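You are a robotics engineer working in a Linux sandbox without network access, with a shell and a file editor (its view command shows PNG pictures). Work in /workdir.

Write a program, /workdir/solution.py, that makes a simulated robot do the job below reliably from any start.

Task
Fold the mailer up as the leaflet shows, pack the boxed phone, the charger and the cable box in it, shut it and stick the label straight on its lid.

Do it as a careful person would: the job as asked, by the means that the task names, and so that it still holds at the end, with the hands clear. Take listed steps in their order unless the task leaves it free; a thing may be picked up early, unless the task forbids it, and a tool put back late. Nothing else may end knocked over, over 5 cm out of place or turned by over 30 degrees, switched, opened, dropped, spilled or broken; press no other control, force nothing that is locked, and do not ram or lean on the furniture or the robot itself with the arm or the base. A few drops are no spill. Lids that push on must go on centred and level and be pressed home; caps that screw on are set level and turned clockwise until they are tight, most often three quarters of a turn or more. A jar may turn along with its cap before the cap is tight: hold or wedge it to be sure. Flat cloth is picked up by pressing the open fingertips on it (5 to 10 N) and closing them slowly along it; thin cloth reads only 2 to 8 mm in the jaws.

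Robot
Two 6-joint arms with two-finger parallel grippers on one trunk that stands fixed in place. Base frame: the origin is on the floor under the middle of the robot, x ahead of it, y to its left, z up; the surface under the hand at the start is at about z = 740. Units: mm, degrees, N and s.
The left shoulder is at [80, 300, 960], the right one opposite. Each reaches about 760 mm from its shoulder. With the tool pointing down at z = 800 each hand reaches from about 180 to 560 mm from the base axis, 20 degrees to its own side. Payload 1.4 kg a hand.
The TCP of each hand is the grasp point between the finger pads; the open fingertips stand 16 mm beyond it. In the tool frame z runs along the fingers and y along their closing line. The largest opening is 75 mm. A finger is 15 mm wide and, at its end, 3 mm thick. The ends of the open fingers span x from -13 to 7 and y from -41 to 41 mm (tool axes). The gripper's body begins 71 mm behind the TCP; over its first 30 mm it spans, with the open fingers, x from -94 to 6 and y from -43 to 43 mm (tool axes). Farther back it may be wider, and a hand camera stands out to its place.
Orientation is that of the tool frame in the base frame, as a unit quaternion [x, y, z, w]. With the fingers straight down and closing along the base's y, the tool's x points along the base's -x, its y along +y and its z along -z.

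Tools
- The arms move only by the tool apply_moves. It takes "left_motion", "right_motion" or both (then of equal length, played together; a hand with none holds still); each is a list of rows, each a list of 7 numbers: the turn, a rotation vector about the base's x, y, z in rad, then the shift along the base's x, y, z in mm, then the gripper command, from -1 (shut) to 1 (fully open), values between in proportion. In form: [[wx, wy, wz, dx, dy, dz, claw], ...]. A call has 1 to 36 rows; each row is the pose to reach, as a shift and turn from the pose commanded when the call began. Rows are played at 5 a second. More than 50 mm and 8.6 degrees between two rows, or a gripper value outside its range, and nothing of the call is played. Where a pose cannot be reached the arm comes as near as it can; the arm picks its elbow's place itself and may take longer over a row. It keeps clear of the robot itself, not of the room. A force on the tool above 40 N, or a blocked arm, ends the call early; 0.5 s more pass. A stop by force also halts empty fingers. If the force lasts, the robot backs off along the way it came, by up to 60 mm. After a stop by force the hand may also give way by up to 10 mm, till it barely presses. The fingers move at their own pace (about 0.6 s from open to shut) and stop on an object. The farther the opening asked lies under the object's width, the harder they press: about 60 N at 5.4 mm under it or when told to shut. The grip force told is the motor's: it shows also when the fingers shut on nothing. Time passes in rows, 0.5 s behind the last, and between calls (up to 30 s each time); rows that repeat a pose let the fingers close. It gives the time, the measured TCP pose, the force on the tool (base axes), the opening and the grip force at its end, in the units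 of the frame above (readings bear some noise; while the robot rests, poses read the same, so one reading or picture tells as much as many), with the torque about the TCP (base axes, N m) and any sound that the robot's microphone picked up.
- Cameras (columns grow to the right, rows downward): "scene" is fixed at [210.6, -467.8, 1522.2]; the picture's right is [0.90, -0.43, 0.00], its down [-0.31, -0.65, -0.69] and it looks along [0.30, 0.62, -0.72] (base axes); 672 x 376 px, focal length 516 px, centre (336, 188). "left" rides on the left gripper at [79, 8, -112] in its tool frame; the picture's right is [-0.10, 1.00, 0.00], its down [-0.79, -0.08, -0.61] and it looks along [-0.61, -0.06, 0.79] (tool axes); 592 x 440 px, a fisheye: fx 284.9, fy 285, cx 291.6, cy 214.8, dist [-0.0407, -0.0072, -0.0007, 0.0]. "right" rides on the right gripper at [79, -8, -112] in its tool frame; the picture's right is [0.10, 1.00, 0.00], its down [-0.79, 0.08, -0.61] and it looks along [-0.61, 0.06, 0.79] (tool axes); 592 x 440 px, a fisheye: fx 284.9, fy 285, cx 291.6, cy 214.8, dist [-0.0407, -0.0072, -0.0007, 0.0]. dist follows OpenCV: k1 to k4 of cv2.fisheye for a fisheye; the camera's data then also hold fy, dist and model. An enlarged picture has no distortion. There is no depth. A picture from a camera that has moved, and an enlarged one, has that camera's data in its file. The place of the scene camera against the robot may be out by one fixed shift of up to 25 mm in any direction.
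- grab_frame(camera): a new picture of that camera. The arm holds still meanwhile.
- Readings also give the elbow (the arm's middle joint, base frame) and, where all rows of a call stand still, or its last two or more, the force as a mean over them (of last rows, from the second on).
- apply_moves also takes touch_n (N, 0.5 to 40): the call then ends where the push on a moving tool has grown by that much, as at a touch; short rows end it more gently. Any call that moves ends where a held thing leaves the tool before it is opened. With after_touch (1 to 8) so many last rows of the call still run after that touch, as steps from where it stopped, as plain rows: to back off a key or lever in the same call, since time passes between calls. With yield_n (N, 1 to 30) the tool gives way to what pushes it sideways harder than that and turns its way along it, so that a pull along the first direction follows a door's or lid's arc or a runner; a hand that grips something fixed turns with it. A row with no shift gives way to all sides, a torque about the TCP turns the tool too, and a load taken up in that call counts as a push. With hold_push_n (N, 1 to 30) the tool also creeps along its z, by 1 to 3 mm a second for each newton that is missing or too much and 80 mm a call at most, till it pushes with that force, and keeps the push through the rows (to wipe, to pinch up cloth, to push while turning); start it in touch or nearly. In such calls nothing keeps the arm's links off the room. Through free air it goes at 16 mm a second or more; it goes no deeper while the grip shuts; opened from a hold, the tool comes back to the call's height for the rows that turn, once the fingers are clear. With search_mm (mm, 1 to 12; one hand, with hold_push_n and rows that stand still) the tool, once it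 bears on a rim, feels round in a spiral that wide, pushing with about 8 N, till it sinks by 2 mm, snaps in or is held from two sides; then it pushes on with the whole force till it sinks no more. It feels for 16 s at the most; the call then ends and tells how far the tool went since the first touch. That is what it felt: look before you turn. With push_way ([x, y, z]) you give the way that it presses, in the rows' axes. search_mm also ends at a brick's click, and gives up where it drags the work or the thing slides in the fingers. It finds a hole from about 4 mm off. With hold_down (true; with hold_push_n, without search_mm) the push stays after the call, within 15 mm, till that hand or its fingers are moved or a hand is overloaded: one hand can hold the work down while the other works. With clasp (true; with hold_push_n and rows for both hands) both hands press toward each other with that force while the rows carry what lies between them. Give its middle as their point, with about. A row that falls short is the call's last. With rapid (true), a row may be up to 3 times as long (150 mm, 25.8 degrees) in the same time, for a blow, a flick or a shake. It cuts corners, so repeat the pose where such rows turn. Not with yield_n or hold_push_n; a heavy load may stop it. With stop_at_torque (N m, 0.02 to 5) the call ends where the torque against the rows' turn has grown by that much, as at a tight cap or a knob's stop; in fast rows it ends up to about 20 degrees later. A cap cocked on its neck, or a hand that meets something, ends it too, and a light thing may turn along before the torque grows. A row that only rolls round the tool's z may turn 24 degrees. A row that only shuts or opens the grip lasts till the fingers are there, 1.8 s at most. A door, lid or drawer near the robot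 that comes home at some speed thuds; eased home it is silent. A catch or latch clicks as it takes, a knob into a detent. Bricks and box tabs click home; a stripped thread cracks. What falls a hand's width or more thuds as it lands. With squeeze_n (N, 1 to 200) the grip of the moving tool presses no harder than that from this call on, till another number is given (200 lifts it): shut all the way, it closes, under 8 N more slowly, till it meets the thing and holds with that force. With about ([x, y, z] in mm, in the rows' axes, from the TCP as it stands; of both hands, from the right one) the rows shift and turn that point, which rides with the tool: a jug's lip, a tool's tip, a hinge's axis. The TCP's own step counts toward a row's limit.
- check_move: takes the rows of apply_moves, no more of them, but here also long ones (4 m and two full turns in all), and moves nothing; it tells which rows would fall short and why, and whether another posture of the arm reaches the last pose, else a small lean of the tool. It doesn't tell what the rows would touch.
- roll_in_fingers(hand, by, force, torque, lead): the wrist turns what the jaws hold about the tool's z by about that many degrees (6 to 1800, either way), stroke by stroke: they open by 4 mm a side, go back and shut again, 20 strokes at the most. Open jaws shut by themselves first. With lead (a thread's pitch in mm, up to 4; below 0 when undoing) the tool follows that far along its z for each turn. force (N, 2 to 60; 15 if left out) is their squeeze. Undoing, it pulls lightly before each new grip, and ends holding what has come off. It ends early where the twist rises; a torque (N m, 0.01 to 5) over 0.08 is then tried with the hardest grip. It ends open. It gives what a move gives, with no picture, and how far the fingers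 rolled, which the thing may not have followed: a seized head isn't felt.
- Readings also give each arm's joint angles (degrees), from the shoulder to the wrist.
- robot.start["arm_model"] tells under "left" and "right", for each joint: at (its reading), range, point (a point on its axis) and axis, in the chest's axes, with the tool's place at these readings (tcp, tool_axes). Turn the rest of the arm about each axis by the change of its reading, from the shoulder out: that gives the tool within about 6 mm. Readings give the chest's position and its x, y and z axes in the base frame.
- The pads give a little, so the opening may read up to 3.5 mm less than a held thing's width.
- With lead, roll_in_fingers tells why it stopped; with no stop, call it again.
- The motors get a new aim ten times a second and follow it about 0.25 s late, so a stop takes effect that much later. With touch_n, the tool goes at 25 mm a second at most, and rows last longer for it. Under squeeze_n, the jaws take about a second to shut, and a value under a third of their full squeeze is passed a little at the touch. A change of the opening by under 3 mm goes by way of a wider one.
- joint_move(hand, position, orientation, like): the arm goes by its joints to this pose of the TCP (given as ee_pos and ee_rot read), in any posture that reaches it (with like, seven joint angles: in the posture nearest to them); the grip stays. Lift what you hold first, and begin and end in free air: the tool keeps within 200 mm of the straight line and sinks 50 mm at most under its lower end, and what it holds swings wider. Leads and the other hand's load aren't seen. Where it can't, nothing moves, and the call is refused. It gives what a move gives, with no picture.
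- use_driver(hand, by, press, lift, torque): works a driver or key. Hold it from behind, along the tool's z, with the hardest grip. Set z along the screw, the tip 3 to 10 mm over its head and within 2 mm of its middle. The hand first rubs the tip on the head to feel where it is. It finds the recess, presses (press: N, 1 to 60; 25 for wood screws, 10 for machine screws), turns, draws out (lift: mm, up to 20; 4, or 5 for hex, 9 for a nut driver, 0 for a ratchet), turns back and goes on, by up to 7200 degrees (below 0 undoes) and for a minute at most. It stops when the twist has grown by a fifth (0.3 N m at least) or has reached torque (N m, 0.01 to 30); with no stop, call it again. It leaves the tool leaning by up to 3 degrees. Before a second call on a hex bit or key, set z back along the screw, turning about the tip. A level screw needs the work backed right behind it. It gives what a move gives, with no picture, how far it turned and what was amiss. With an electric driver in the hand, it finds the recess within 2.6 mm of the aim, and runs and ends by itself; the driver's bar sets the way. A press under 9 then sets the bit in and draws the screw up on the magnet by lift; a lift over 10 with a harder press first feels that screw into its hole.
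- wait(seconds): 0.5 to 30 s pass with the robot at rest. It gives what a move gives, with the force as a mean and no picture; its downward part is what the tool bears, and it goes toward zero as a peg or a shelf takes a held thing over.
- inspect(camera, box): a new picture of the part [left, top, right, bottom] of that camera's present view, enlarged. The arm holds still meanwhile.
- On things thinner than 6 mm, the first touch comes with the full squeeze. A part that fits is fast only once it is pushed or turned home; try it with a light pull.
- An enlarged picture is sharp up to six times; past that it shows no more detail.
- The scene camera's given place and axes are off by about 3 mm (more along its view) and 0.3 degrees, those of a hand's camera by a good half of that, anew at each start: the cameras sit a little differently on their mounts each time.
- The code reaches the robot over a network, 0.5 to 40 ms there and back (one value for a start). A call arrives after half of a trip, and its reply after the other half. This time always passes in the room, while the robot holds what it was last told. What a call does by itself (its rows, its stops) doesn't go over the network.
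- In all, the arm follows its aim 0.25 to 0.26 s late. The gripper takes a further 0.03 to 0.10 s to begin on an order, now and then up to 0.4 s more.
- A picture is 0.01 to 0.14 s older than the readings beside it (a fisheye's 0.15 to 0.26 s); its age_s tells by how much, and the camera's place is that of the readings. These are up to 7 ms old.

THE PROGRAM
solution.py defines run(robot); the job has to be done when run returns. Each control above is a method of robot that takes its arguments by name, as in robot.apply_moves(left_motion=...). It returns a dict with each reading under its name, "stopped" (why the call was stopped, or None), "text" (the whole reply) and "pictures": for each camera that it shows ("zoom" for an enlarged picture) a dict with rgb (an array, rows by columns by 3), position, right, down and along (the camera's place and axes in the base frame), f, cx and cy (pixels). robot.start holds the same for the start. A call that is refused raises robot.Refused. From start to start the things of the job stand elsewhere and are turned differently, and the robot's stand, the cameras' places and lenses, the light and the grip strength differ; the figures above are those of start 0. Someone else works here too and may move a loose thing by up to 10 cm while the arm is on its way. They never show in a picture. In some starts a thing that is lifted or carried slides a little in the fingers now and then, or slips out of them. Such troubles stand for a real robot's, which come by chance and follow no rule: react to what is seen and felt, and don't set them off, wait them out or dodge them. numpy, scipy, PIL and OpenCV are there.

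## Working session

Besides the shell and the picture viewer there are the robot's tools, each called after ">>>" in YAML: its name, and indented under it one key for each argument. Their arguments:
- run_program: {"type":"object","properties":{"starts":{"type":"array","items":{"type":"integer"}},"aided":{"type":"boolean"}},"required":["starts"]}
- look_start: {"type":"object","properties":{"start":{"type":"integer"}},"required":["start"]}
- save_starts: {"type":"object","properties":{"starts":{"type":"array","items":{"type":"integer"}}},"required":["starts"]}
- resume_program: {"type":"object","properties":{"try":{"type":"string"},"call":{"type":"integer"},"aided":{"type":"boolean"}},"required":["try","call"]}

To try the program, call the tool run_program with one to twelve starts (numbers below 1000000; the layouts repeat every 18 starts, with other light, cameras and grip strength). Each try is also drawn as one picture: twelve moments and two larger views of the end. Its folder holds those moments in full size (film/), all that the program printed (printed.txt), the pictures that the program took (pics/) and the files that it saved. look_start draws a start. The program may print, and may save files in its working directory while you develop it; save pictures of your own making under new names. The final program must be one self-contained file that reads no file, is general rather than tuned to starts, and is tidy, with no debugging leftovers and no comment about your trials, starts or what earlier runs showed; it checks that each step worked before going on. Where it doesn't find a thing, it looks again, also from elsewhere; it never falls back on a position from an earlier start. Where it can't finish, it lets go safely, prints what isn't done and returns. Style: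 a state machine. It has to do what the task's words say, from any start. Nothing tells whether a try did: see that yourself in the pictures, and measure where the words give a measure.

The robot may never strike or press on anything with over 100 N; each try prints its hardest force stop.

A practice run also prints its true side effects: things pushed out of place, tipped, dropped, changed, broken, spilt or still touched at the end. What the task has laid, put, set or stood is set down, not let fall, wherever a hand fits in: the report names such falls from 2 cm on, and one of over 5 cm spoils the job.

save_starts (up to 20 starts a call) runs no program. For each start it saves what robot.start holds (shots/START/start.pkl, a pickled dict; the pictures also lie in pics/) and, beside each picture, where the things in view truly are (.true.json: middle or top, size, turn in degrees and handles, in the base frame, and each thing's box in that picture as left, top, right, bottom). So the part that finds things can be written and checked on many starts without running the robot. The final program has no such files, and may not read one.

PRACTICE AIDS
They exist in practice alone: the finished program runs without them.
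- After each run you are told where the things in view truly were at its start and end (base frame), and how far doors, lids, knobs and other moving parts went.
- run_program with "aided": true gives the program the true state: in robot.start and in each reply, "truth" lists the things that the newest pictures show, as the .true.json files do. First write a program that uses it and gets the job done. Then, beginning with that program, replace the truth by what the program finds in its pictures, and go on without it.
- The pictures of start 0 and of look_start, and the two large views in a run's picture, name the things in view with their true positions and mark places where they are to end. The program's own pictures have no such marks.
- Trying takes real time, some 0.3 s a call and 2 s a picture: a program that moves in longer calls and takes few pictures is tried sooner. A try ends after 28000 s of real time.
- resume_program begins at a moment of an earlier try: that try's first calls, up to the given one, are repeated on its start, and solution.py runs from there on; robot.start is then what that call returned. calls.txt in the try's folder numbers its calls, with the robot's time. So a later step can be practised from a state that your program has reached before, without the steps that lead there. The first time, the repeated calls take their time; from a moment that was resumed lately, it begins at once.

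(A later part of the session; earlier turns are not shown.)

View /workdir/v/a0.png

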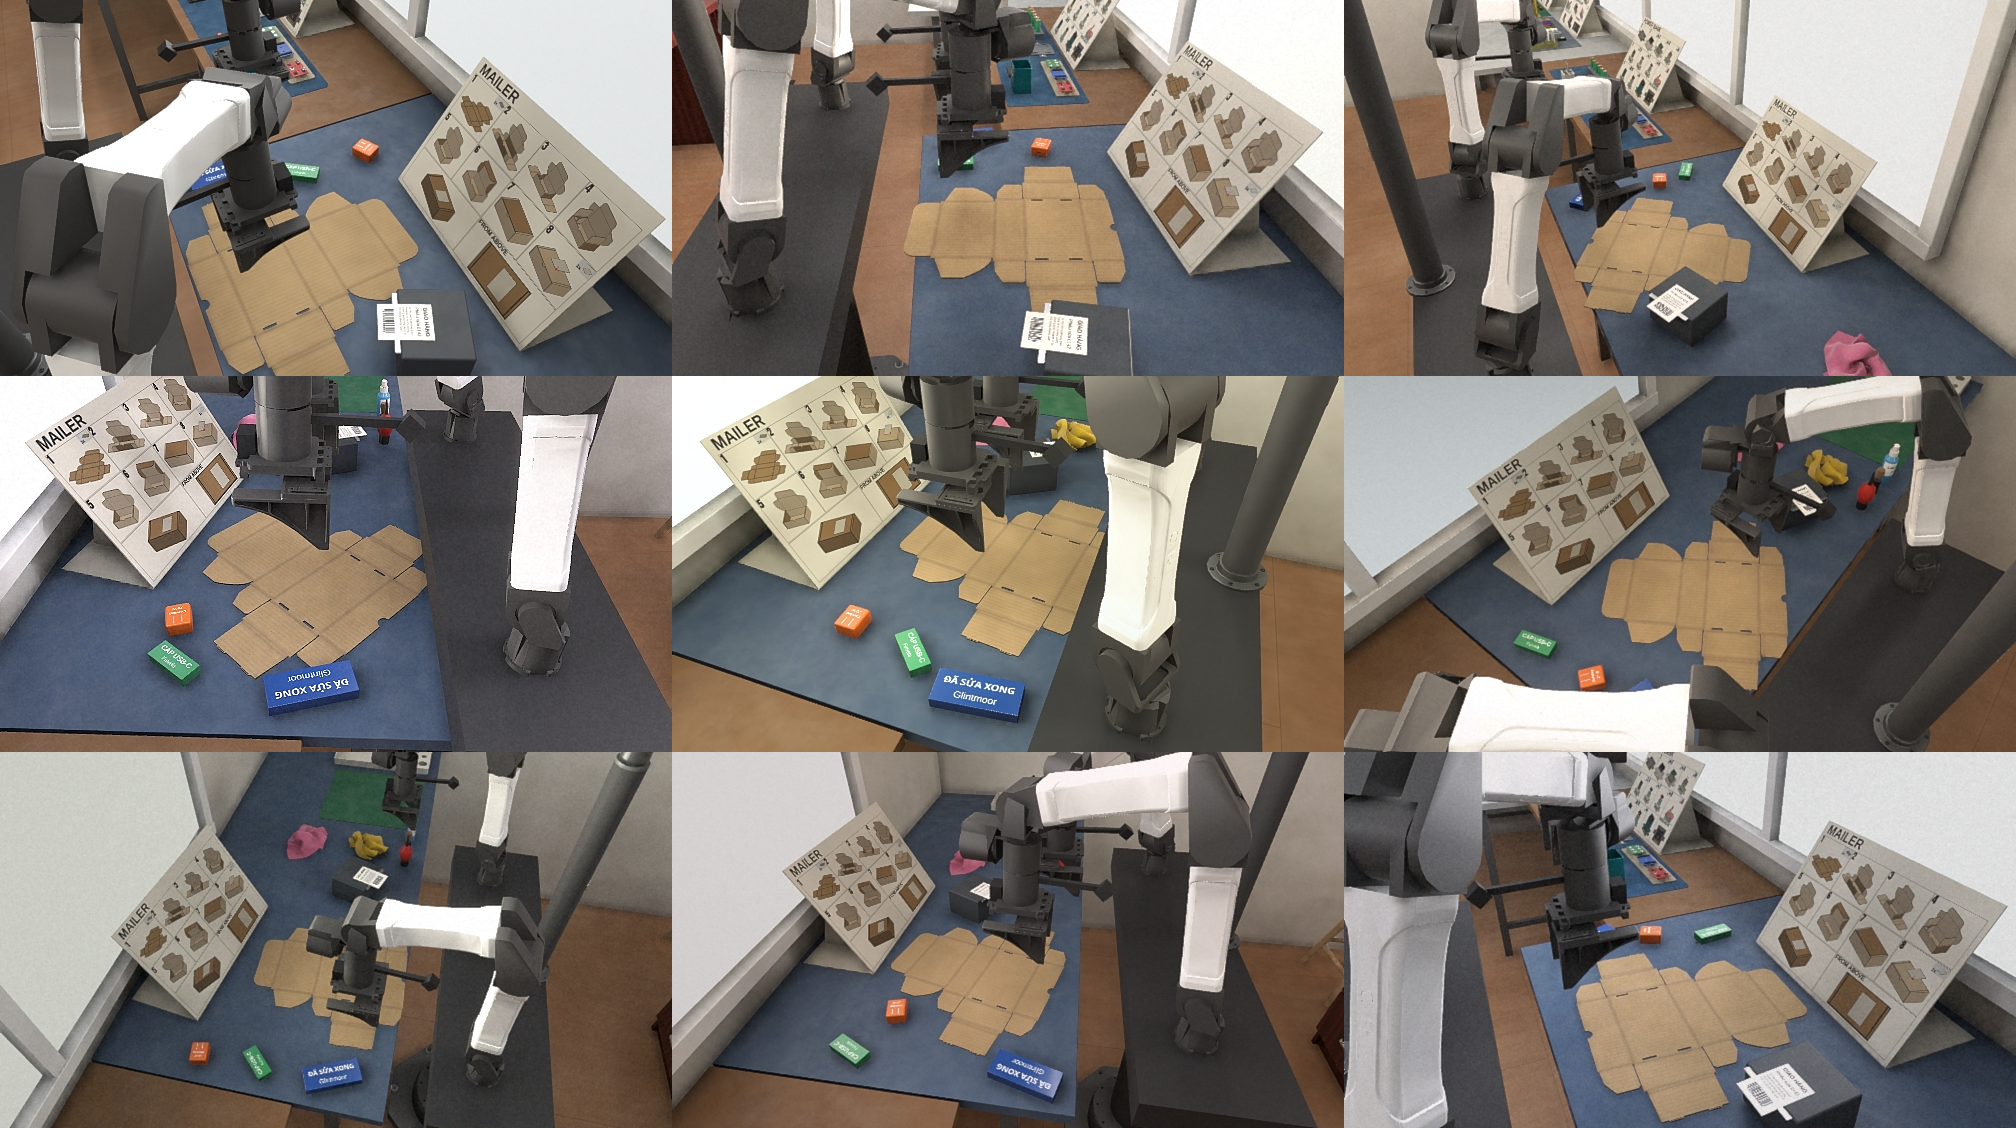

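View /workdir/v/a1.png

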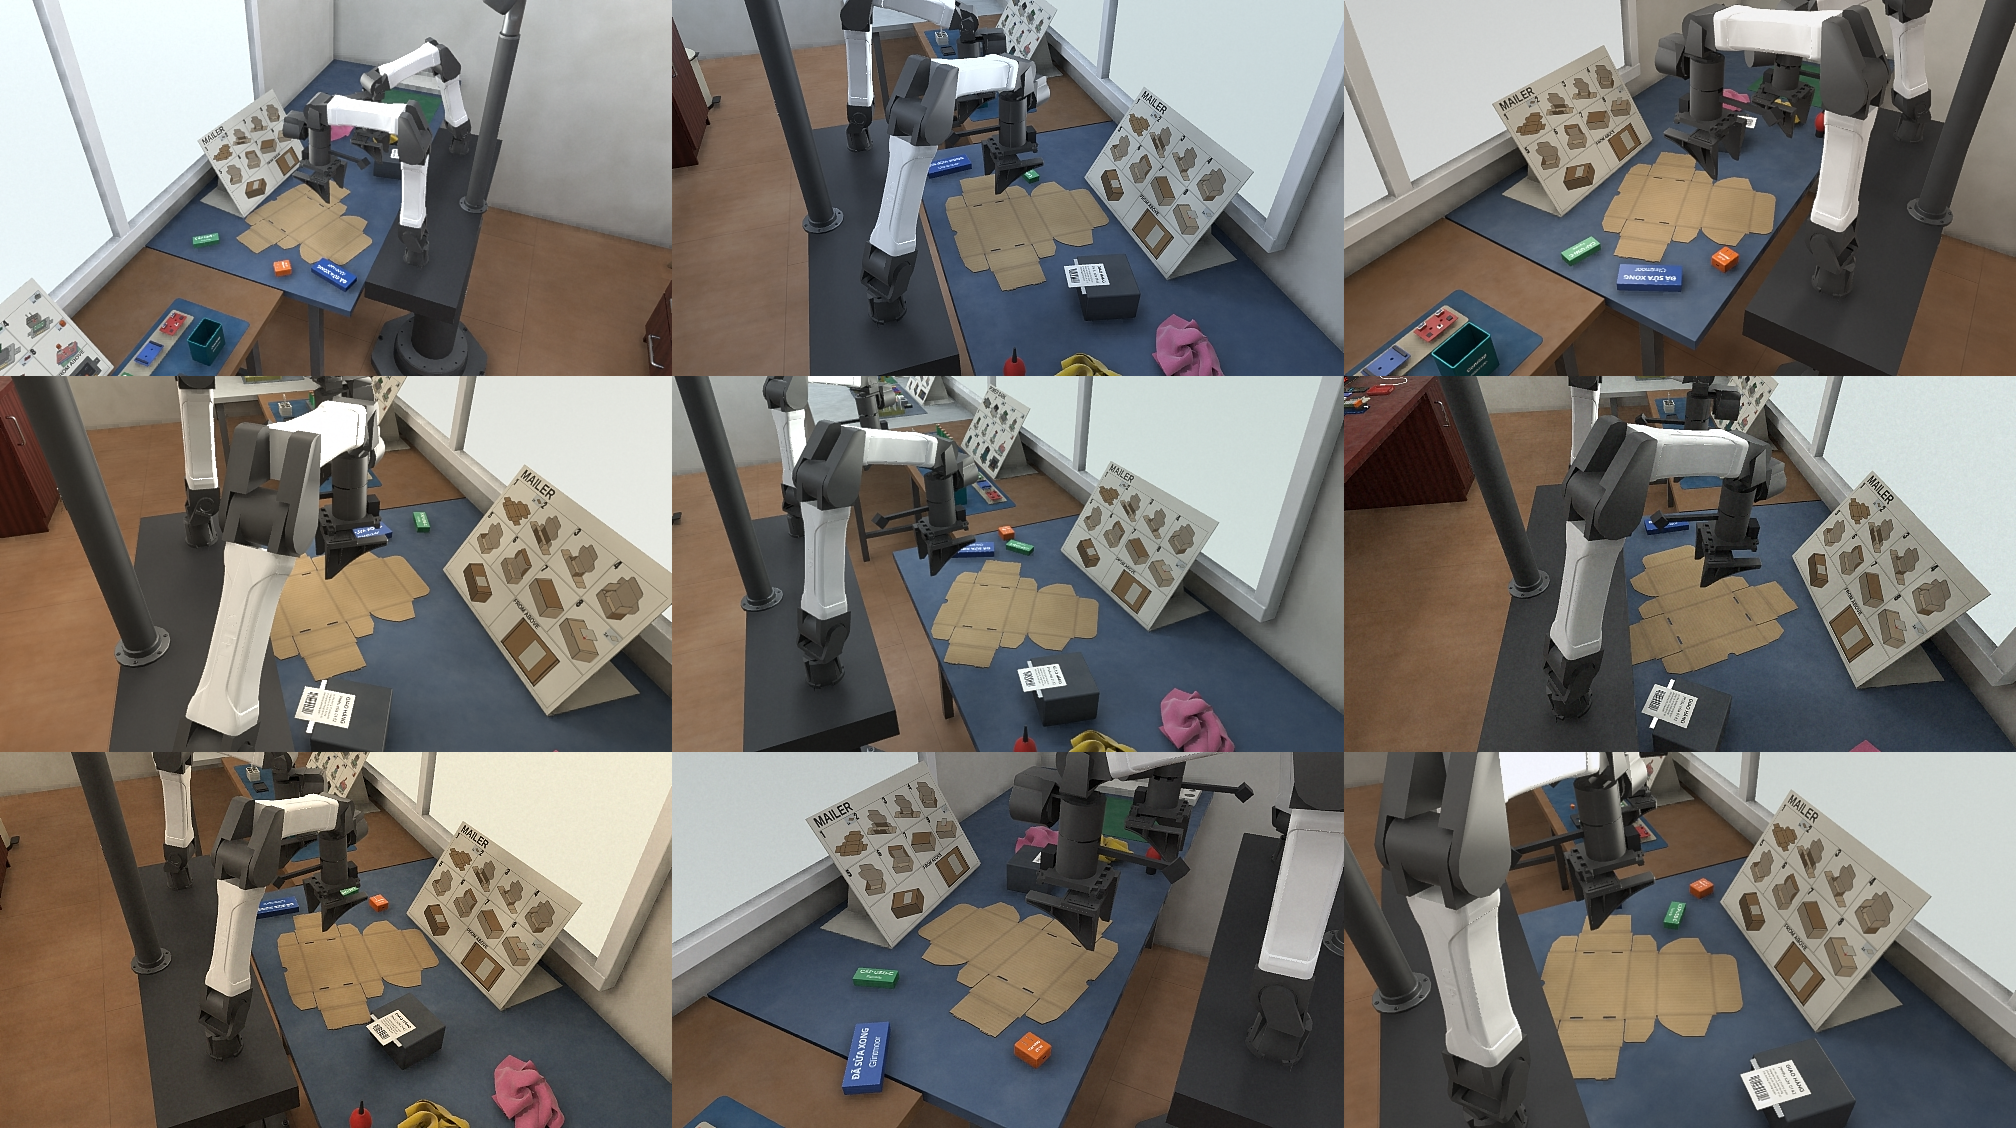

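```bash
cd /workdir; cat > kin.py <<'E'
import numpy as np, pickle
from scipy.spatial.transform import Rotation as Rot
def rv(v): return Rot.from_rotvec(v).as_matrix()
def Rx(a): return rv([np.radians(a),0,0])
def Ry(a): return rv([0,np.radians(a),0])
def Rz(a): return rv([0,0,np.radians(a)])
DOWN=np.diag([-1.,1,-1])
J=[0,1,3,4,5,6]
class Arm:
    def __init__(s,start,h):
        m=start['arm_model'][h]; c=np.array(start['chest position'])
        s.q0=np.array(m['at'])[J]; s.rng=np.array(m['range'])[J]
        s.p=np.array(m['point'])[J]+c; s.a=np.array(m['axis'])[J]; s.a/=np.linalg.norm(s.a,axis=1)[:,None]
        s.t=np.array(m['tcp'])+c; s.R=Rot.from_matrix(np.array(m['tool_axes']).T).as_matrix()
    def fk(s,q,full=False):
        R=np.eye(3);t=np.zeros(3);P=[];A=[]
        for i in range(6):
            P.append(R@s.p[i]+t);A.append(R@s.a[i])
            r=rv(s.a[i]*np.radians(q[i]-s.q0[i]))
            t=t+R@(s.p[i]-r@s.p[i]);R=R@r
        if full: return R@s.t+t,R@s.R,np.array(P),np.array(A)
        return R@s.t+t,R@s.R
    def ik(s,p,R,q=None,lim=True):
        q=s.q0.copy() if q is None else np.array(q,float)
        for it in range(80):
            pp,RR,P,A=s.fk(q,True)
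            e=np.r_[p-pp,200*Rot.from_matrix(R@RR.T).as_rotvec()]
            if np.linalg.norm(e)<.05: break
            Jm=np.vstack([np.cross(A,pp-P).T,200*A.T])
            d=np.degrees(np.linalg.solve(Jm.T@Jm+100*np.eye(6),Jm.T@e))
            q=q+d*min(1,15/np.abs(d).max())
            if lim:q=np.clip(q,s.rng[:,0],s.rng[:,1])
        return q,np.linalg.norm(e)
if __name__=='__main__':
    d=pickle.load(open('shots/0/start.pkl','rb'))
    np.set_printoptions(precision=1,suppress=True,linewidth=150)
    a=Arm(d,'right')
    for tilt in (-20,0,20,45,70,90):
      print('tilt fwd',tilt)
      for r in (100,150,200,250,300,350,400,450,500,550,600,650,700):
        q,e=a.ik(np.array([60+r,-300,756.]),Ry(-tilt)@DOWN,q=[0,30,70,60,90,0])
        if e<1: print('  ',r,q)
    print(a.fk([0,0,90,0,90,0],True))
    print(Arm(d,'left').fk([0,0,90,0,90,0],True))
E
python3 kin.py
```

```text
tilt fwd -20
   100 [ -0.   24.3 147.4  28.3  90.   -0. ]
   150 [ -0.   30.2 134.9  34.9  90.   -0. ]
   200 [ -0.   36.5 121.7  41.7  90.   -0. ]
   250 [ -0.   43.5 107.3  49.2  90.   -0. ]
   300 [-0.  51.5 90.9 57.6 90.  -0. ]
   350 [-0.  61.3 70.8 67.9 90.  -0. ]
   400 [-0.  76.8 39.1 84.  90.  -0. ]
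tilt fwd 0
   100 [ -0.    3.2 164.9  12.   90.   -0. ]
   150 [ -0.   11.9 153.5  14.6  90.   -0. ]
   200 [ -0.   19.5 141.6  18.8  90.   -0. ]
   250 [ -0.   26.9 129.   24.1  90.   -0. ]
   300 [ -0.   34.4 115.5  30.2  90.   -0. ]
   350 [ -0.   42.4 100.3  37.3  90.   -0. ]
   400 [-0.  51.5 82.7 45.8 90.  -0. ]
   450 [-0.  63.2 59.6 57.1 90.  -0. ]
tilt fwd 20
   150 [ -0.   -4.9 172.4  -7.4  90.   -0. ]
   200 [ -0.    5.8 161.5  -7.2  90.   -0. ]
   250 [ -0.   14.1 150.   -4.1  90.   -0. ]
   300 [ -0.   21.6 137.9   0.5  90.   -0. ]
   350 [ -0.  29. 125.   6.  90.  -0.]
   400 [ -0.   36.6 111.   12.3  90.   -0. ]
   450 [-0.  44.9 95.3 19.8 90.  -0. ]
   500 [-0.  54.6 76.5 28.9 90.  -0. ]
   550 [-0. 68. 50. 42. 90. -0.]
tilt fwd 45
   250 [ -0.   19.1 173.5 -57.7  90.   -0. ]
   300 [ -0.   21.6 162.1 -48.6  90.   -0. ]
   350 [ -0.   25.8 150.3 -41.2  90.   -0. ]
   400 [ -0.   31.  138.1 -34.1  90.   -0. ]
   450 [ -0.   36.8 125.1 -26.9  90.   -0. ]
   500 [ -0.   43.3 111.  -19.3  90.   -0. ]
   550 [ -0.   50.8  95.2 -11.   90.   -0. ]
   600 [-0.  59.9 76.3 -1.2 90.  -0. ]
   650 [-0.  72.9 49.6 12.6 90.  -0. ]
tilt fwd 70
   450 [ -0.   49.5 140.  -79.6  90.   -0. ]
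   500 [ -0.   51.6 127.9 -69.4  90.   -0. ]
   550 [ -0.   55.3 114.5 -59.8  90.   -0. ]
   600 [ -0.   60.5  99.7 -50.2  90.   -0. ]
   650 [ -0.   67.5  82.2 -39.7  90.   -0. ]
   700 [ -0.   77.5  59.2 -26.7  90.   -0. ]
tilt fwd 90
   600 [ -0.   73.1 100.5 -83.5  90.    0. ]
   650 [ -0.   77.9  84.4 -72.3  90.    0. ]
   700 [ -0.   85.6  63.8 -59.3  90.    0. ]
(array([ 565.3, -299.9, 1239.8]), array([[ 0.,  0.,  1.],
       [-0.,  1., -0.],
       [-1., -0.,  0.]]), array([[  60. , -299.9,  919. ],
       [  80. , -299.9,  959.9],
       [  80. , -299.9, 1223.9],
       [ 325. , -299.9, 1283.9],
       [ 399. , -300. , 1323.4],
       [ 434.3, -300. , 1283.9]]), array([[ 0.,  0.,  1.],
       [ 0.,  1.,  0.],
       [ 0.,  1.,  0.],
       [ 0.,  1., -0.],
       [ 0., -0., -1.],
       [ 1., -0.,  0.]]))
(array([ 565.3,  300. , 1239.8]), array([[ 0.,  0.,  1.],
       [-0.,  1., -0.],
       [-1., -0.,  0.]]), array([[  60. ,  300.1,  919. ],
       [  80. ,  300.1,  959.9],
       [  80. ,  300. , 1223.9],
       [ 325. ,  300.1, 1283.9],
       [ 399. ,  300.1, 1323.4],
       [ 434.3,  300.1, 1283.9]]), array([[ 0.,  0., -1.],
       [ 0.,  1.,  0.],
       [ 0.,  1., -0.],
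       [ 0.,  1., -0.],
       [ 0., -0.,  1.],
       [-1.,  0., -0.]]))
```

```bash
cd /workdir; cat > dev.py <<'E'
import numpy as np, cv2, pickle, os, json
from kin import *
np.set_printoptions(precision=1,suppress=True,linewidth=170)
H=('left','right')
def rvec(R): return Rot.from_matrix(R).as_rotvec()
class Bot:
    def __init__(s,robot,model=None):
        s.r=robot; st=robot.start; s.last=st; s.truth={}
        if 'arm_model' not in st: st=pickle.load(open('/workdir/shots/0/start.pkl','rb'))
        s.arm={h:Arm(st,h) for h in H}
        s.cmd={h:s.pose(h) for h in H}
        s.g={h:float(np.clip(s.last[h+'_opening']/37.5-1,-1,1)) if s.last[h+'_opening']>4 else -1. for h in H}
        s.note(robot.start); s.log=[]
    def note(s,r):
        t=r.get('truth')
        if t is not None:
            if isinstance(t,dict): t=t['things']
            for x in t: s.truth[x['name']]=x
    def pose(s,h,r=None):
        r=r or s.last
        return np.array(r[h+'_ee_pos'],float),Rot.from_quat(r[h+'_ee_rot']).as_matrix()
    def q(s,h): return np.array(s.last[h+'_joint angles'])[J]
    def dense(s,h,wps,v,w):
        p,R=s.cmd[h];g=s.g[h];out=[]
        for wp in wps:
            p1=p if wp[0] is None else np.array(wp[0],float); R1=R if len(wp)<2 or wp[1] is None else wp[1]; g1=g if len(wp)<3 or wp[2] is None else wp[2]
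            d=rvec(R1@R.T)
            n=max(1,int(np.ceil(max(np.linalg.norm(p1-p)/v,np.degrees(np.linalg.norm(d))/w))))
            for i in range(1,n+1): out.append((p+(p1-p)*i/n,rv(d*i/n)@R,g1))
            p,R,g=p1,R1,g1
        return out
    def go(s,left=None,right=None,v=40,w=8,hold=0,**kw):
        paths={h:s.dense(h,x,v,w) for h,x in (('left',left),('right',right)) if x}
        n=max(len(x) for x in paths.values())+hold
        for x in paths.values(): x+= [x[-1]]*(n-len(x))
        for k in range(0,n,36):
            a={}
            for h,x in paths.items():
                p0,R0=s.cmd[h]
                a[h+'_motion']=[[*map(float,rvec(R@R0.T)),*map(float,p-p0),float(g)] for p,R,g in x[k:k+36]]
            r=s.r.apply_moves(**a,**kw); s.last=r; s.note(r)
            for h,x in paths.items():
                e=x[k:k+36][-1]; s.cmd[h]=e[:2]; s.g[h]=e[2]
                if r['stopped']: s.cmd[h]=s.pose(h)
            if r['stopped']: print('STOP',r['stopped']); break
        return r
    def pic(s,c):
        r=s.r.grab_frame(camera=c); s.note(r); return r['pictures'][c]
    def zoom(s,c,b):
        r=s.r.inspect(camera=c,box=[int(x) for x in b]); s.note(r); return r['pictures']['zoom']
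    def show(s,tag=''):
        for h in H:
            p,R=s.pose(h); print(tag,h,'p',p,'err',p-s.cmd[h][0],np.degrees(rvec(R@s.cmd[h][1].T)),'F',s.last[h+'_ft_force'],'open',s.last[h+'_opening'],'q',s.q(h))
    def angles(s):
        return {n[7:]:t['now'] for n,t in s.truth.items() if n.startswith('mailer ') and 'now' in t}
def project(P,pic):
    d=np.atleast_2d(P)-pic['position']; x,y,z=d@pic['right'],d@pic['down'],d@pic['along']
    if 'dist' in pic:
        r=np.hypot(x,y)+1e-9; t=np.arctan2(r,z); k=pic['dist']; td=t*(1+k[0]*t**2+k[1]*t**4+k[2]*t**6+k[3]*t**8)
        return np.c_[pic['f']*td*x/r+pic['cx'],pic['fy']*td*y/r+pic['cy']]
    return np.c_[pic['f']*x/z+pic['cx'],pic['f']*y/z+pic['cy']]
E
cat > solution.py <<'E'
import sys; sys.path.insert(0,'/workdir')
from dev import *
def run(robot):
    b=Bot(robot)
    # leaflet tiles
    for x,y in [(470,75),(430,125),(510,125),(420,185),(490,180),(560,180),(590,230),(500,240),(550,270),(490,295)]:
        b.zoom('scene',[x-56,y-31,x+56,y+32])
    b.zoom('scene',[365,285,485,376])
    b.zoom('scene',[200,170,340,280])
    b.go(right=[([330,-330,900],Rz(-10)@DOWN)],left=[([400,120,1050],Rz(-30)@DOWN)]); b.show()
    b.pic('left'); b.pic('scene')
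    print(json.dumps([t for n,t in b.truth.items()]))
    for bx in ([120,0,470,260],[120,20,300,160],[280,20,460,160],[120,120,300,260],[280,120,460,260]): b.zoom('left',bx)
    b.go(right=[([420,-150,920],Rz(20)@DOWN)],left=[([366,307,1000],DOWN)]); b.show()
    b.pic('right'); b.pic('left'); b.pic('scene')
    print(json.dumps([t for n,t in b.truth.items() if 'label' in n]))
E
```

```text
(no output)
```

>>> run_program:
  starts: [0]
  aided: true

```text
start 0: the program ran to its end; ended at 3 s after 24 calls; force stops 0; side effects: none; picture: runs/003_start0/film.png
truly, at the start (base frame, mm): mailer middle [318.0, 59.0, 741.0], turned -88.0 degrees; boxed phone middle [319.0, 342.0, 750.0], turned -90.0 degrees; mailer inside top [322.0, 60.0, 743.0], turned -88.0 degrees; charger middle [631.0, 272.0, 753.0], turned 29.0 degrees; cable box middle [474.0, 275.0, 749.0], turned -125.0 degrees; label middle [472.0, -153.0, 815.0], turned -117.0 degrees; mailer right front ear middle [236.0, -61.0, 741.0], turned to -0.0 degrees (shut 90.0, open 0.0); mailer front wall middle [231.0, 57.0, 741.0], turned to 0.0 degrees (shut 90.0, open 0.0); mailer left inner wall middle [313.0, 250.0, 741.0], turned to 0.0 degrees (shut 90.0, open 0.0); mailer right outer wall middle [322.0, -67.0, 741.0], turned to -0.0 degrees (shut 90.0, open 0.0); mailer left wall top middle [313.0, 218.0, 741.0], turned to 0.0 degrees (shut 90.0, open 0.0); mailer right wall top middle [323.0, -99.0, 741.0], turned to 0.0 degrees (shut 90.0, open 0.0); mailer left back ear middle [400.0, 180.0, 741.0], turned to 0.0 degrees (shut 90.0, open 0.0); mailer left outer wall middle [314.0, 185.0, 741.0], turned to -0.0 degrees (shut 90.0, open 0.0); mailer right inner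 wall middle [324.0, -132.0, 741.0], turned to 0.0 degrees (shut 90.0, open 0.0); mailer right back ear middle [407.0, -56.0, 741.0], turned to 0.0 degrees (shut 90.0, open 0.0)
truly, at the end (base frame, mm): mailer middle [318.0, 59.0, 741.0], turned -88.0 degrees; boxed phone middle [319.0, 342.0, 750.0], turned -90.0 degrees; mailer inside top [322.0, 60.0, 743.0], turned -88.0 degrees; charger middle [631.0, 272.0, 753.0], turned 29.0 degrees; cable box middle [474.0, 275.0, 749.0], turned -125.0 degrees; label middle [472.0, -153.0, 815.0], turned -117.0 degrees; mailer right back ear middle [407.0, -56.0, 741.0], turned to 0.0 degrees (shut 90.0, open 0.0); mailer back wall middle [405.0, 62.0, 741.0], turned to -0.0 degrees (shut 90.0, open 0.0); mailer right outer wall middle [322.0, -67.0, 741.0], turned to -0.0 degrees (shut 90.0, open 0.0); mailer right wall top middle [323.0, -99.0, 741.0], turned to 0.0 degrees (shut 90.0, open 0.0); mailer right lid wing middle [495.0, -42.0, 741.0], turned to 0.0 degrees (shut 90.0, open 0.0); mailer lid middle [491.0, 64.0, 741.0], turned to -0.0 degrees (shut 90.0, open 0.0); mailer right inner wall middle [324.0, -132.0, 741.0], turned to 0.0 degrees (shut 90.0, open 0.0); mailer right front ear middle [236.0, -61.0, 741.0], turned to -0.0 degrees (shut 90.0, open 0.0); mailer front wall middle [231.0, 57.0, 741.0], turned to 0.0 degrees (shut 90.0, open 0.0); mailer left inner wall middle [313.0, 250.0, 741.0], turned to 0.0 degrees (shut 90.0, open 0.0)
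truly, parts that move: mailer right front ear turns from 90 (shut) to 0 (open) degrees: -0 at the start, -0 to -0 on the way, -0 at the end; mailer front wall turns from 90 (shut) to 0 (open) degrees: 0 at the start, 0 to 0 on the way, 0 at the end; mailer left inner wall turns from 90 (shut) to 0 (open) degrees: 0 at the start, 0 to 0 on the way, 0 at the end; mailer right outer wall turns from 90 (shut) to 0 (open) degrees: -0 at the start, -0 to -0 on the way, -0 at the end; mailer left wall top turns from 90 (shut) to 0 (open) degrees: 0 at the start, 0 to 0 on the way, 0 at the end; mailer right wall top turns from 90 (shut) to 0 (open) degrees: 0 at the start, 0 to 0 on the way, 0 at the end; mailer left back ear turns from 90 (shut) to 0 (open) degrees: 0 at the start, 0 to 0 on the way, 0 at the end; mailer left outer wall turns from 90 (shut) to 0 (open) degrees: -0 at the start, -0 to -0 on the way, -0 at the end
0]}, {"name": "mailer front wall", "centre": [231.0, 57.0, 741.0], "moves": "turns", "axis": [-0.03, 1.0, 0.0], "pivot": [261.0, 58.0, 741.0], "now": 0.0, "shut_open": [90.0, 0.0]}, {"name": "mailer left inner wall", "centre": [313.0, 250.0, 741.0], "handles": [[312.0, 272.0, 741.0]], "moves": "turns", "axis": [1.0, 0.03, 0.0], "pivot": [313.0, 221.0, 741.0], "now": 0.0, "shut_open": [90.0, 0.0]}, {"name": "mailer right outer wall", "centre": [322.0, -67.0, 741.0], "moves": "turns", "axis": [-1.0, -0.03, 0.0], "pivot": [321.0, -37.0, 741.0], "now": -0.0, "shut_open": [90.0, 0.0]}, {"name": "mailer left wall top", "centre": [313.0, 218.0, 741.0], "moves": "turns", "axis": [1.0, 0.03, 0.0], "pivot": [314.0, 215.0, 741.0], "now": 0.0, "shut_open": [90.0, 0.0]}, {"name": "mailer right wall top", "centre": [323.0, -99.0, 741.0], "moves": "turns", "axis": [-1.0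, -0.03, 0.0], "pivot": [323.0, -96.0, 741.0], "now": 0.0, "shut_open": [90.0, 0.0]}, {"name": "mailer left back ear", "centre": [400.0, 180.0, 741.0], "handles": [[396.0, 200.0, 741.0]], "moves": "turns", "axis": [1.0, 0.03, 0.0], "pivot": [403.0, 155.0, 741.0], "now": 0.0, "shut_open": [90.0, 0.0]}, {"name": "mailer left outer wall", "centre": [314.0, 185.0, 741.0], "moves": "turns", "axis": [1.0, 0.03, 0.0], "pivot": [315.0, 156.0, 741.0], "now": -0.0, "shut_open": [90.0, 0.0]}, {"name": "mailer right inner wall", "centre": [324.0, -132.0, 741.0], "handles": [[324.0, -153.0, 741.0]], "moves": "turns", "axis": [-1.0, -0.03, 0.0], "pivot": [323.0, -103.0, 741.0], "now": 0.0, "shut_open": [90.0, 0.0]}, {"name": "mailer right back ear", "centre": [407.0, -56.0, 741.0], "handles": [[404.0, -77.0, 741.0]], "moves": "turns", "axis": [-1.0, -0.03, 0.0], "pivot": [409.0, -31.0, 741.0], "now": 0.0, "shut_open": [90.0, 0.0]}, {"name": "label feeder", "centre": [508.0, -171.0, 777.0], "size": [120.0, 118.0, 75.0], "yaw": -117.0, "tilt": 0, "foot_top_z": [740.0, 815.0]}]
 left p [349.1 386.3 959.2] err [-16.9  79.3 -40.8] [ 0.   0.9 13.3] F [5.4, 2.8, 2.1] open 74.9 q [-16.1  17.1  89.7  74.1  90.1  -2.8]
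 right p [376.4  -6.  949.7] err [-43.6 144.   29.7] [ 1.9 -2.5 -1.2] F [-7.8, -6.9, -3.1] open 74.9 q [40.8 46.6 45.5 84.7 90.2 22. ]
[{"name": "label", "centre": [472.0, -153.0, 815.0], "size": [60.0, 84.0, 0.0], "yaw": -117.0, "tilt": 0, "foot_top_z": [814.0, 816.0]}, {"name": "label feeder", "centre": [508.0, -171.0, 777.0], "size": [120.0, 118.0, 75.0], "yaw": -117.0, "tilt": 0, "foot_top_z": [740.0, 815.0]}]
```

```bash
cd /workdir
cat > mont.py <<'E'
import sys,cv2,numpy as np,glob
def mont(fs,cols,scale=1.0,out='/workdir/v/a.png'):
    ims=[cv2.imread(f) if isinstance(f,str) else f for f in fs]
    h=max(i.shape[0] for i in ims);w=max(i.shape[1] for i in ims)
    o=np.zeros((h*((len(ims)+cols-1)//cols),w*cols,3),np.uint8)
    for k,i in enumerate(ims):
        y,x=k//cols*h,k%cols*w; o[y:y+i.shape[0],x:x+i.shape[1]]=i
        if isinstance(fs[k],str): cv2.putText(o,fs[k].split('/')[-1][:-4],(x+3,y+16),0,.55,(0,255,255),1)
    if scale!=1:o=cv2.resize(o,None,fx=scale,fy=scale,interpolation=cv2.INTER_AREA)
    cv2.imwrite(out,o)
if __name__=='__main__':
    mont(sys.argv[3:],int(sys.argv[1]),float(sys.argv[2]))
E
python3 - <<'E'
import cv2,json,numpy as np
from mont import mont
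# rectify leaflet
src=np.float32([[484,57.5],[664.5,216],[520,349.5],[398,177.5]]); W,Hh=1500,1000
Hm=cv2.getPerspectiveTransform(src,np.float32([[0,0],[W,0],[W,Hh],[0,Hh]]))
out=np.zeros((Hh,W,3),np.uint8)
for i in [1,2,3,4,5,6,7,8,9,10]:
    j=json.load(open(f'runs/003_start0/pics/{i:03d}_zoom.json')); im=cv2.imread(f'runs/003_start0/pics/{i:03d}_zoom.png')
    s=516.5/j['f']; A=np.array([[s,0,336-s*j['cx']],[0,s,188-s*j['cy']],[0,0,1]])
    w=cv2.warpPerspective(im,Hm@A,(W,Hh)); m=cv2.warpPerspective(np.full(im.shape[:2],255,np.uint8),Hm@A,(W,Hh))>254
    out[m]=w[m]
cv2.imwrite('v/b.png',out)
E
ls runs/003_start0/pics/*.png; python3 mont.py 3 1 runs/003_start0/pics/0{11,12}_zoom.png runs/003_start0/pics/0{14_left,15_scene,22_right,23_left}.png
```

```text
runs/003_start0/pics/000_left.png
runs/003_start0/pics/000_right.png
runs/003_start0/pics/000_scene.png
runs/003_start0/pics/001_zoom.png
runs/003_start0/pics/002_zoom.png
runs/003_start0/pics/003_zoom.png
runs/003_start0/pics/004_zoom.png
runs/003_start0/pics/005_zoom.png
runs/003_start0/pics/006_zoom.png
runs/003_start0/pics/007_zoom.png
runs/003_start0/pics/008_zoom.png
runs/003_start0/pics/009_zoom.png
runs/003_start0/pics/010_zoom.png
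runs/003_start0/pics/011_zoom.png
runs/003_start0/pics/012_zoom.png
runs/003_start0/pics/014_left.png
runs/003_start0/pics/015_scene.png
runs/003_start0/pics/016_zoom.png
runs/003_start0/pics/017_zoom.png
runs/003_start0/pics/018_zoom.png
runs/003_start0/pics/019_zoom.png
runs/003_start0/pics/020_zoom.png
runs/003_start0/pics/022_right.png
runs/003_start0/pics/023_left.png
runs/003_start0/pics/024_scene.png
```

View /workdir/v/b.png

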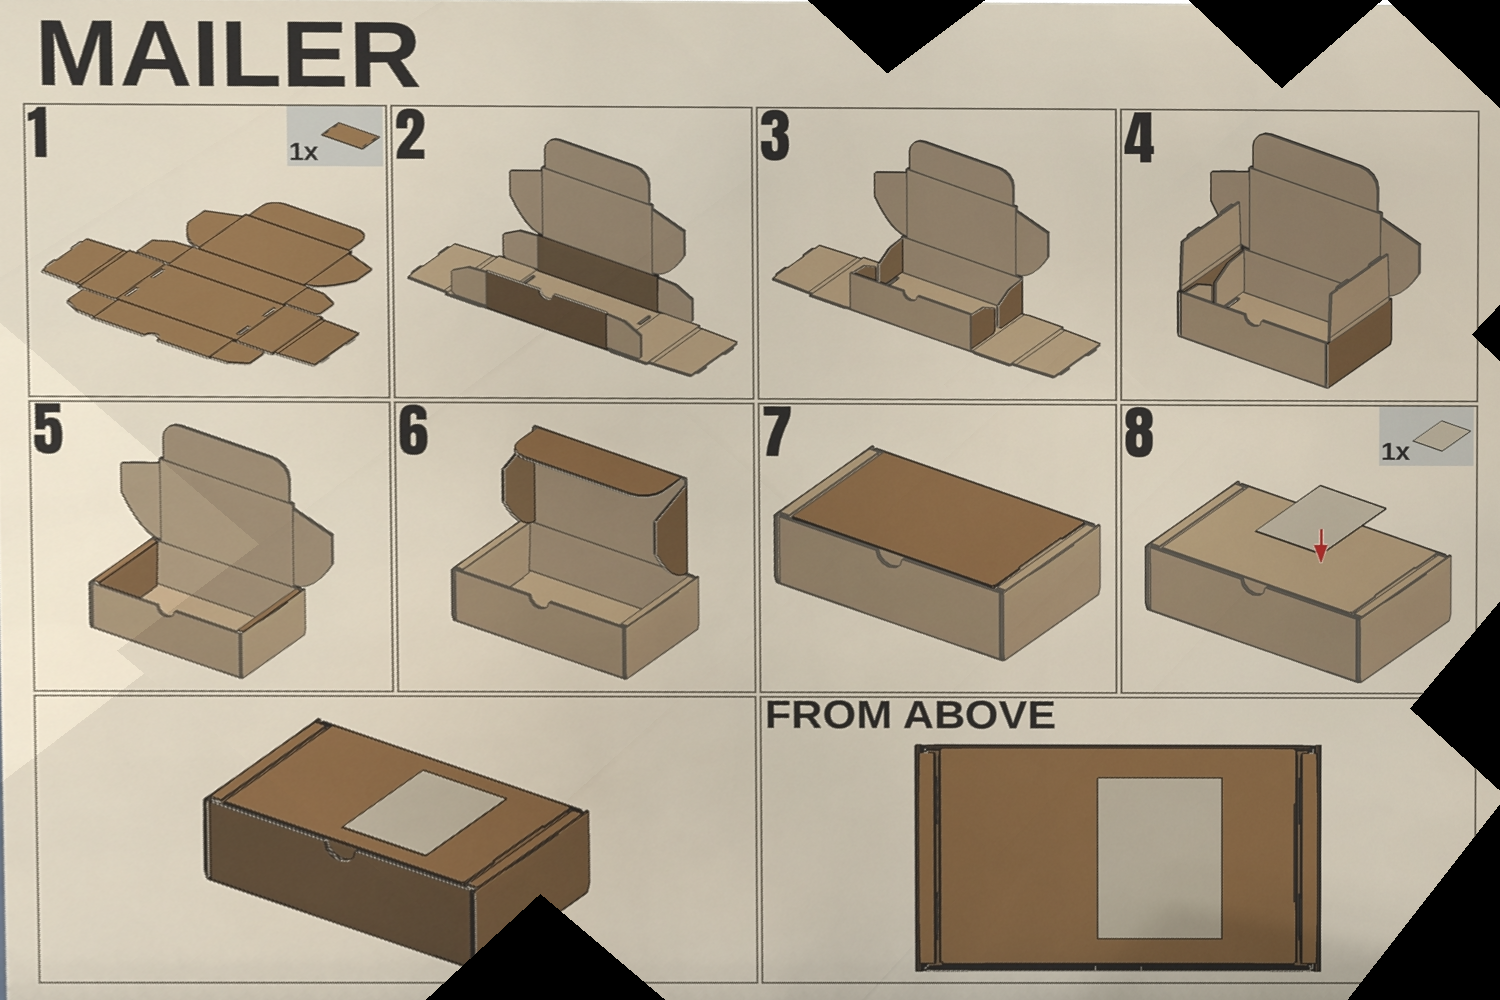

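View /workdir/v/a.png

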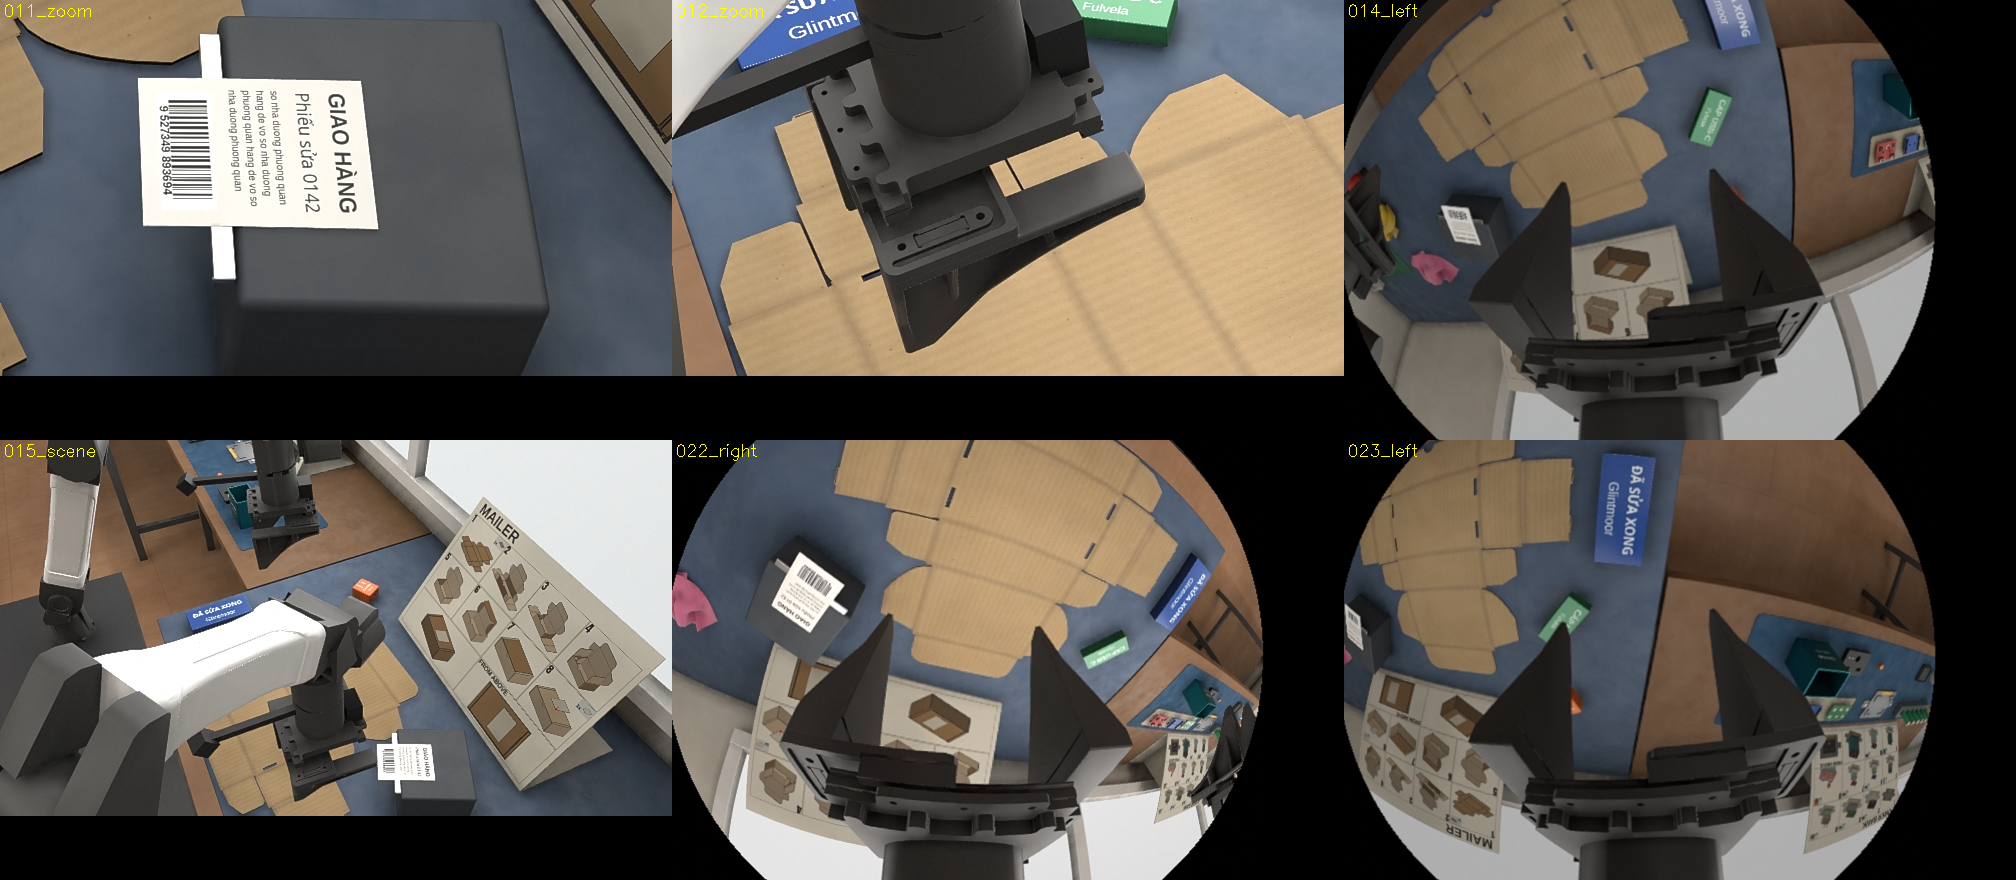

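```bash
cd /workdir; python3 - <<'E'
import json,numpy as np,collections
np.set_printoptions(precision=1,suppress=True,linewidth=170)
A=collections.defaultdict(lambda:collections.defaultdict(list))
for s in range(18):
    T={}
    for c in ('scene','left','right'):
        for t in json.load(open(f'shots/{s}/pics/000_{c}.true.json'))['things']: T[t['name']]=t
    m=T['mailer']; a=np.radians(m['yaw']); R=np.array([[np.cos(a),-np.sin(a),0],[np.sin(a),np.cos(a),0],[0,0,1]])
    for n,t in T.items():
        if n.startswith('mailer '):
            for k in ('centre','pivot','top','handles'):
                if k in t: A[n][k].append(R.T@(np.array(t[k]).ravel()[:3]-m['centre']))
    if 'label feeder' in T and 'label' in T:
        f=T['label feeder']; a=np.radians(f['yaw']); R=np.array([[np.cos(a),-np.sin(a),0],[np.sin(a),np.cos(a),0],[0,0,1]])
        print(s,R.T@(np.array(T['label']['centre'])-f['centre']),f['size'],f['yaw'],T['label']['yaw'])
for n in sorted(A): print(n,{k:(np.mean(v,0),len(v)) for k,v in A[n].items()})
E
grep -o '{"name": "mailer \(lid\|flap\|tuck\|front flap\|right lid wing\|lid flap\)[^}]*}' runs/003_start0/printed.txt; grep -o '"name": "[a-z ]*"' runs/003_start0/printed.txt | sort -u | tr '\n' ' '; python3 mont.py 3 1 runs/003_start0/pics/0{16,17,18,19,20}_zoom.png
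```

```text
2 [ -0.1 -41.2  38. ] [120.0, 118.0, 75.0] -67.0 -67.0
6 [ -0.5 -41.4  38. ] [120.0, 118.0, 75.0] -109.0 -109.0
9 [  0.7 -40.6  38. ] [120.0, 118.0, 75.0] -81.0 -81.0
mailer back wall {'centre': (array([ 0.2, 87.2,  0. ]), 10), 'pivot': (array([ 0.1, 57.5,  0. ]), 10)}
mailer front wall {'centre': (array([ -0.4, -86.7,   0. ]), 11), 'pivot': (array([ -0.3, -57.3,   0. ]), 11)}
mailer inside {'top': (array([-0.1,  4. ,  2. ]), 18)}
mailer left back ear {'centre': (array([-118.1,   86.2,    0. ]), 10), 'pivot': (array([-92.6,  88.1,   0. ]), 10), 'handles': (array([-138.3,   82.4,    0. ]), 10)}
mailer left front ear {'centre': (array([-118.7,  -85.2,    0. ]), 11), 'pivot': (array([-93.2, -87.5,   0. ]), 11), 'handles': (array([-138.6,  -81.4,    0. ]), 11)}
mailer left inner wall {'centre': (array([-191.3,    0.9,    0. ]), 14), 'pivot': (array([-162.3,    0.7,    0. ]), 14), 'handles': (array([-212.4,    0.9,    0. ]), 14)}
mailer left lid wing {'centre': (array([-105.7,  174.1,    0. ]), 4), 'pivot': (array([-83.9, 171.3,   0. ]), 4), 'handles': (array([-125.9,  186.5,    0. ]), 4)}
mailer left outer wall {'centre': (array([-126.2,    0.6,    0. ]), 14), 'pivot': (array([-96.4,   0.4,   0. ]), 14)}
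mailer left wall top {'centre': (array([-158.9,    0.5,    0. ]), 14), 'pivot': (array([-155.5,    0.8,    0. ]), 14)}
mailer lid {'centre': (array([  0.7, 172.5,   0. ]), 7), 'pivot': (array([  0.7, 116.6,   0. ]), 7)}
mailer right back ear {'centre': (array([118.5,  85.3,   0. ]), 13), 'pivot': (array([93.1, 87.5,  0. ]), 13), 'handles': (array([138.4,  81.4,   0. ]), 13)}
mailer right front ear {'centre': (array([117.8, -85.8,   0. ]), 13), 'pivot': (array([ 92.5, -87.9,   0. ]), 13), 'handles': (array([137.9, -82. ,   0. ]), 13)}
mailer right inner wall {'centre': (array([191.1,  -0.5,   0. ]), 12), 'pivot': (array([162. ,  -0.4,   0. ]), 12), 'handles': (array([212.2,  -0.5,   0. ]), 12)}
mailer right lid wing {'centre': (array([107.4, 172.7,   0. ]), 7), 'pivot': (array([ 85.8, 170.1,   0. ]), 7), 'handles': (array([127.7, 184.7,   0. ]), 7)}
mailer right outer wall {'centre': (array([126. ,  -0.3,   0. ]), 14), 'pivot': (array([96.1, -0.4,  0. ]), 14)}
mailer right wall top {'centre': (array([158.8,  -0.4,   0. ]), 14), 'pivot': (array([155.2,  -0.4,   0. ]), 14)}
mailer tuck flap {'centre': (array([  1.4, 254.3,   0. ]), 5), 'pivot': (array([  0.9, 228.4,   0. ]), 5), 'handles': (array([  1.5, 272.4,   0. ]), 5)}
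"name": "boxed phone" "name": "cable box" "name": "charger" "name": "label feeder" "name": "label" "name": "mailer front wall" "name": "mailer inside" "name": "mailer left back ear" "name": "mailer left inner wall" "name": "mailer left outer wall" "name": "mailer left wall top" "name": "mailer right back ear" "name": "mailer right front ear" "name": "mailer right inner wall" "name": "mailer right outer wall" "name": "mailer right wall top" "name": "mailer" 
```

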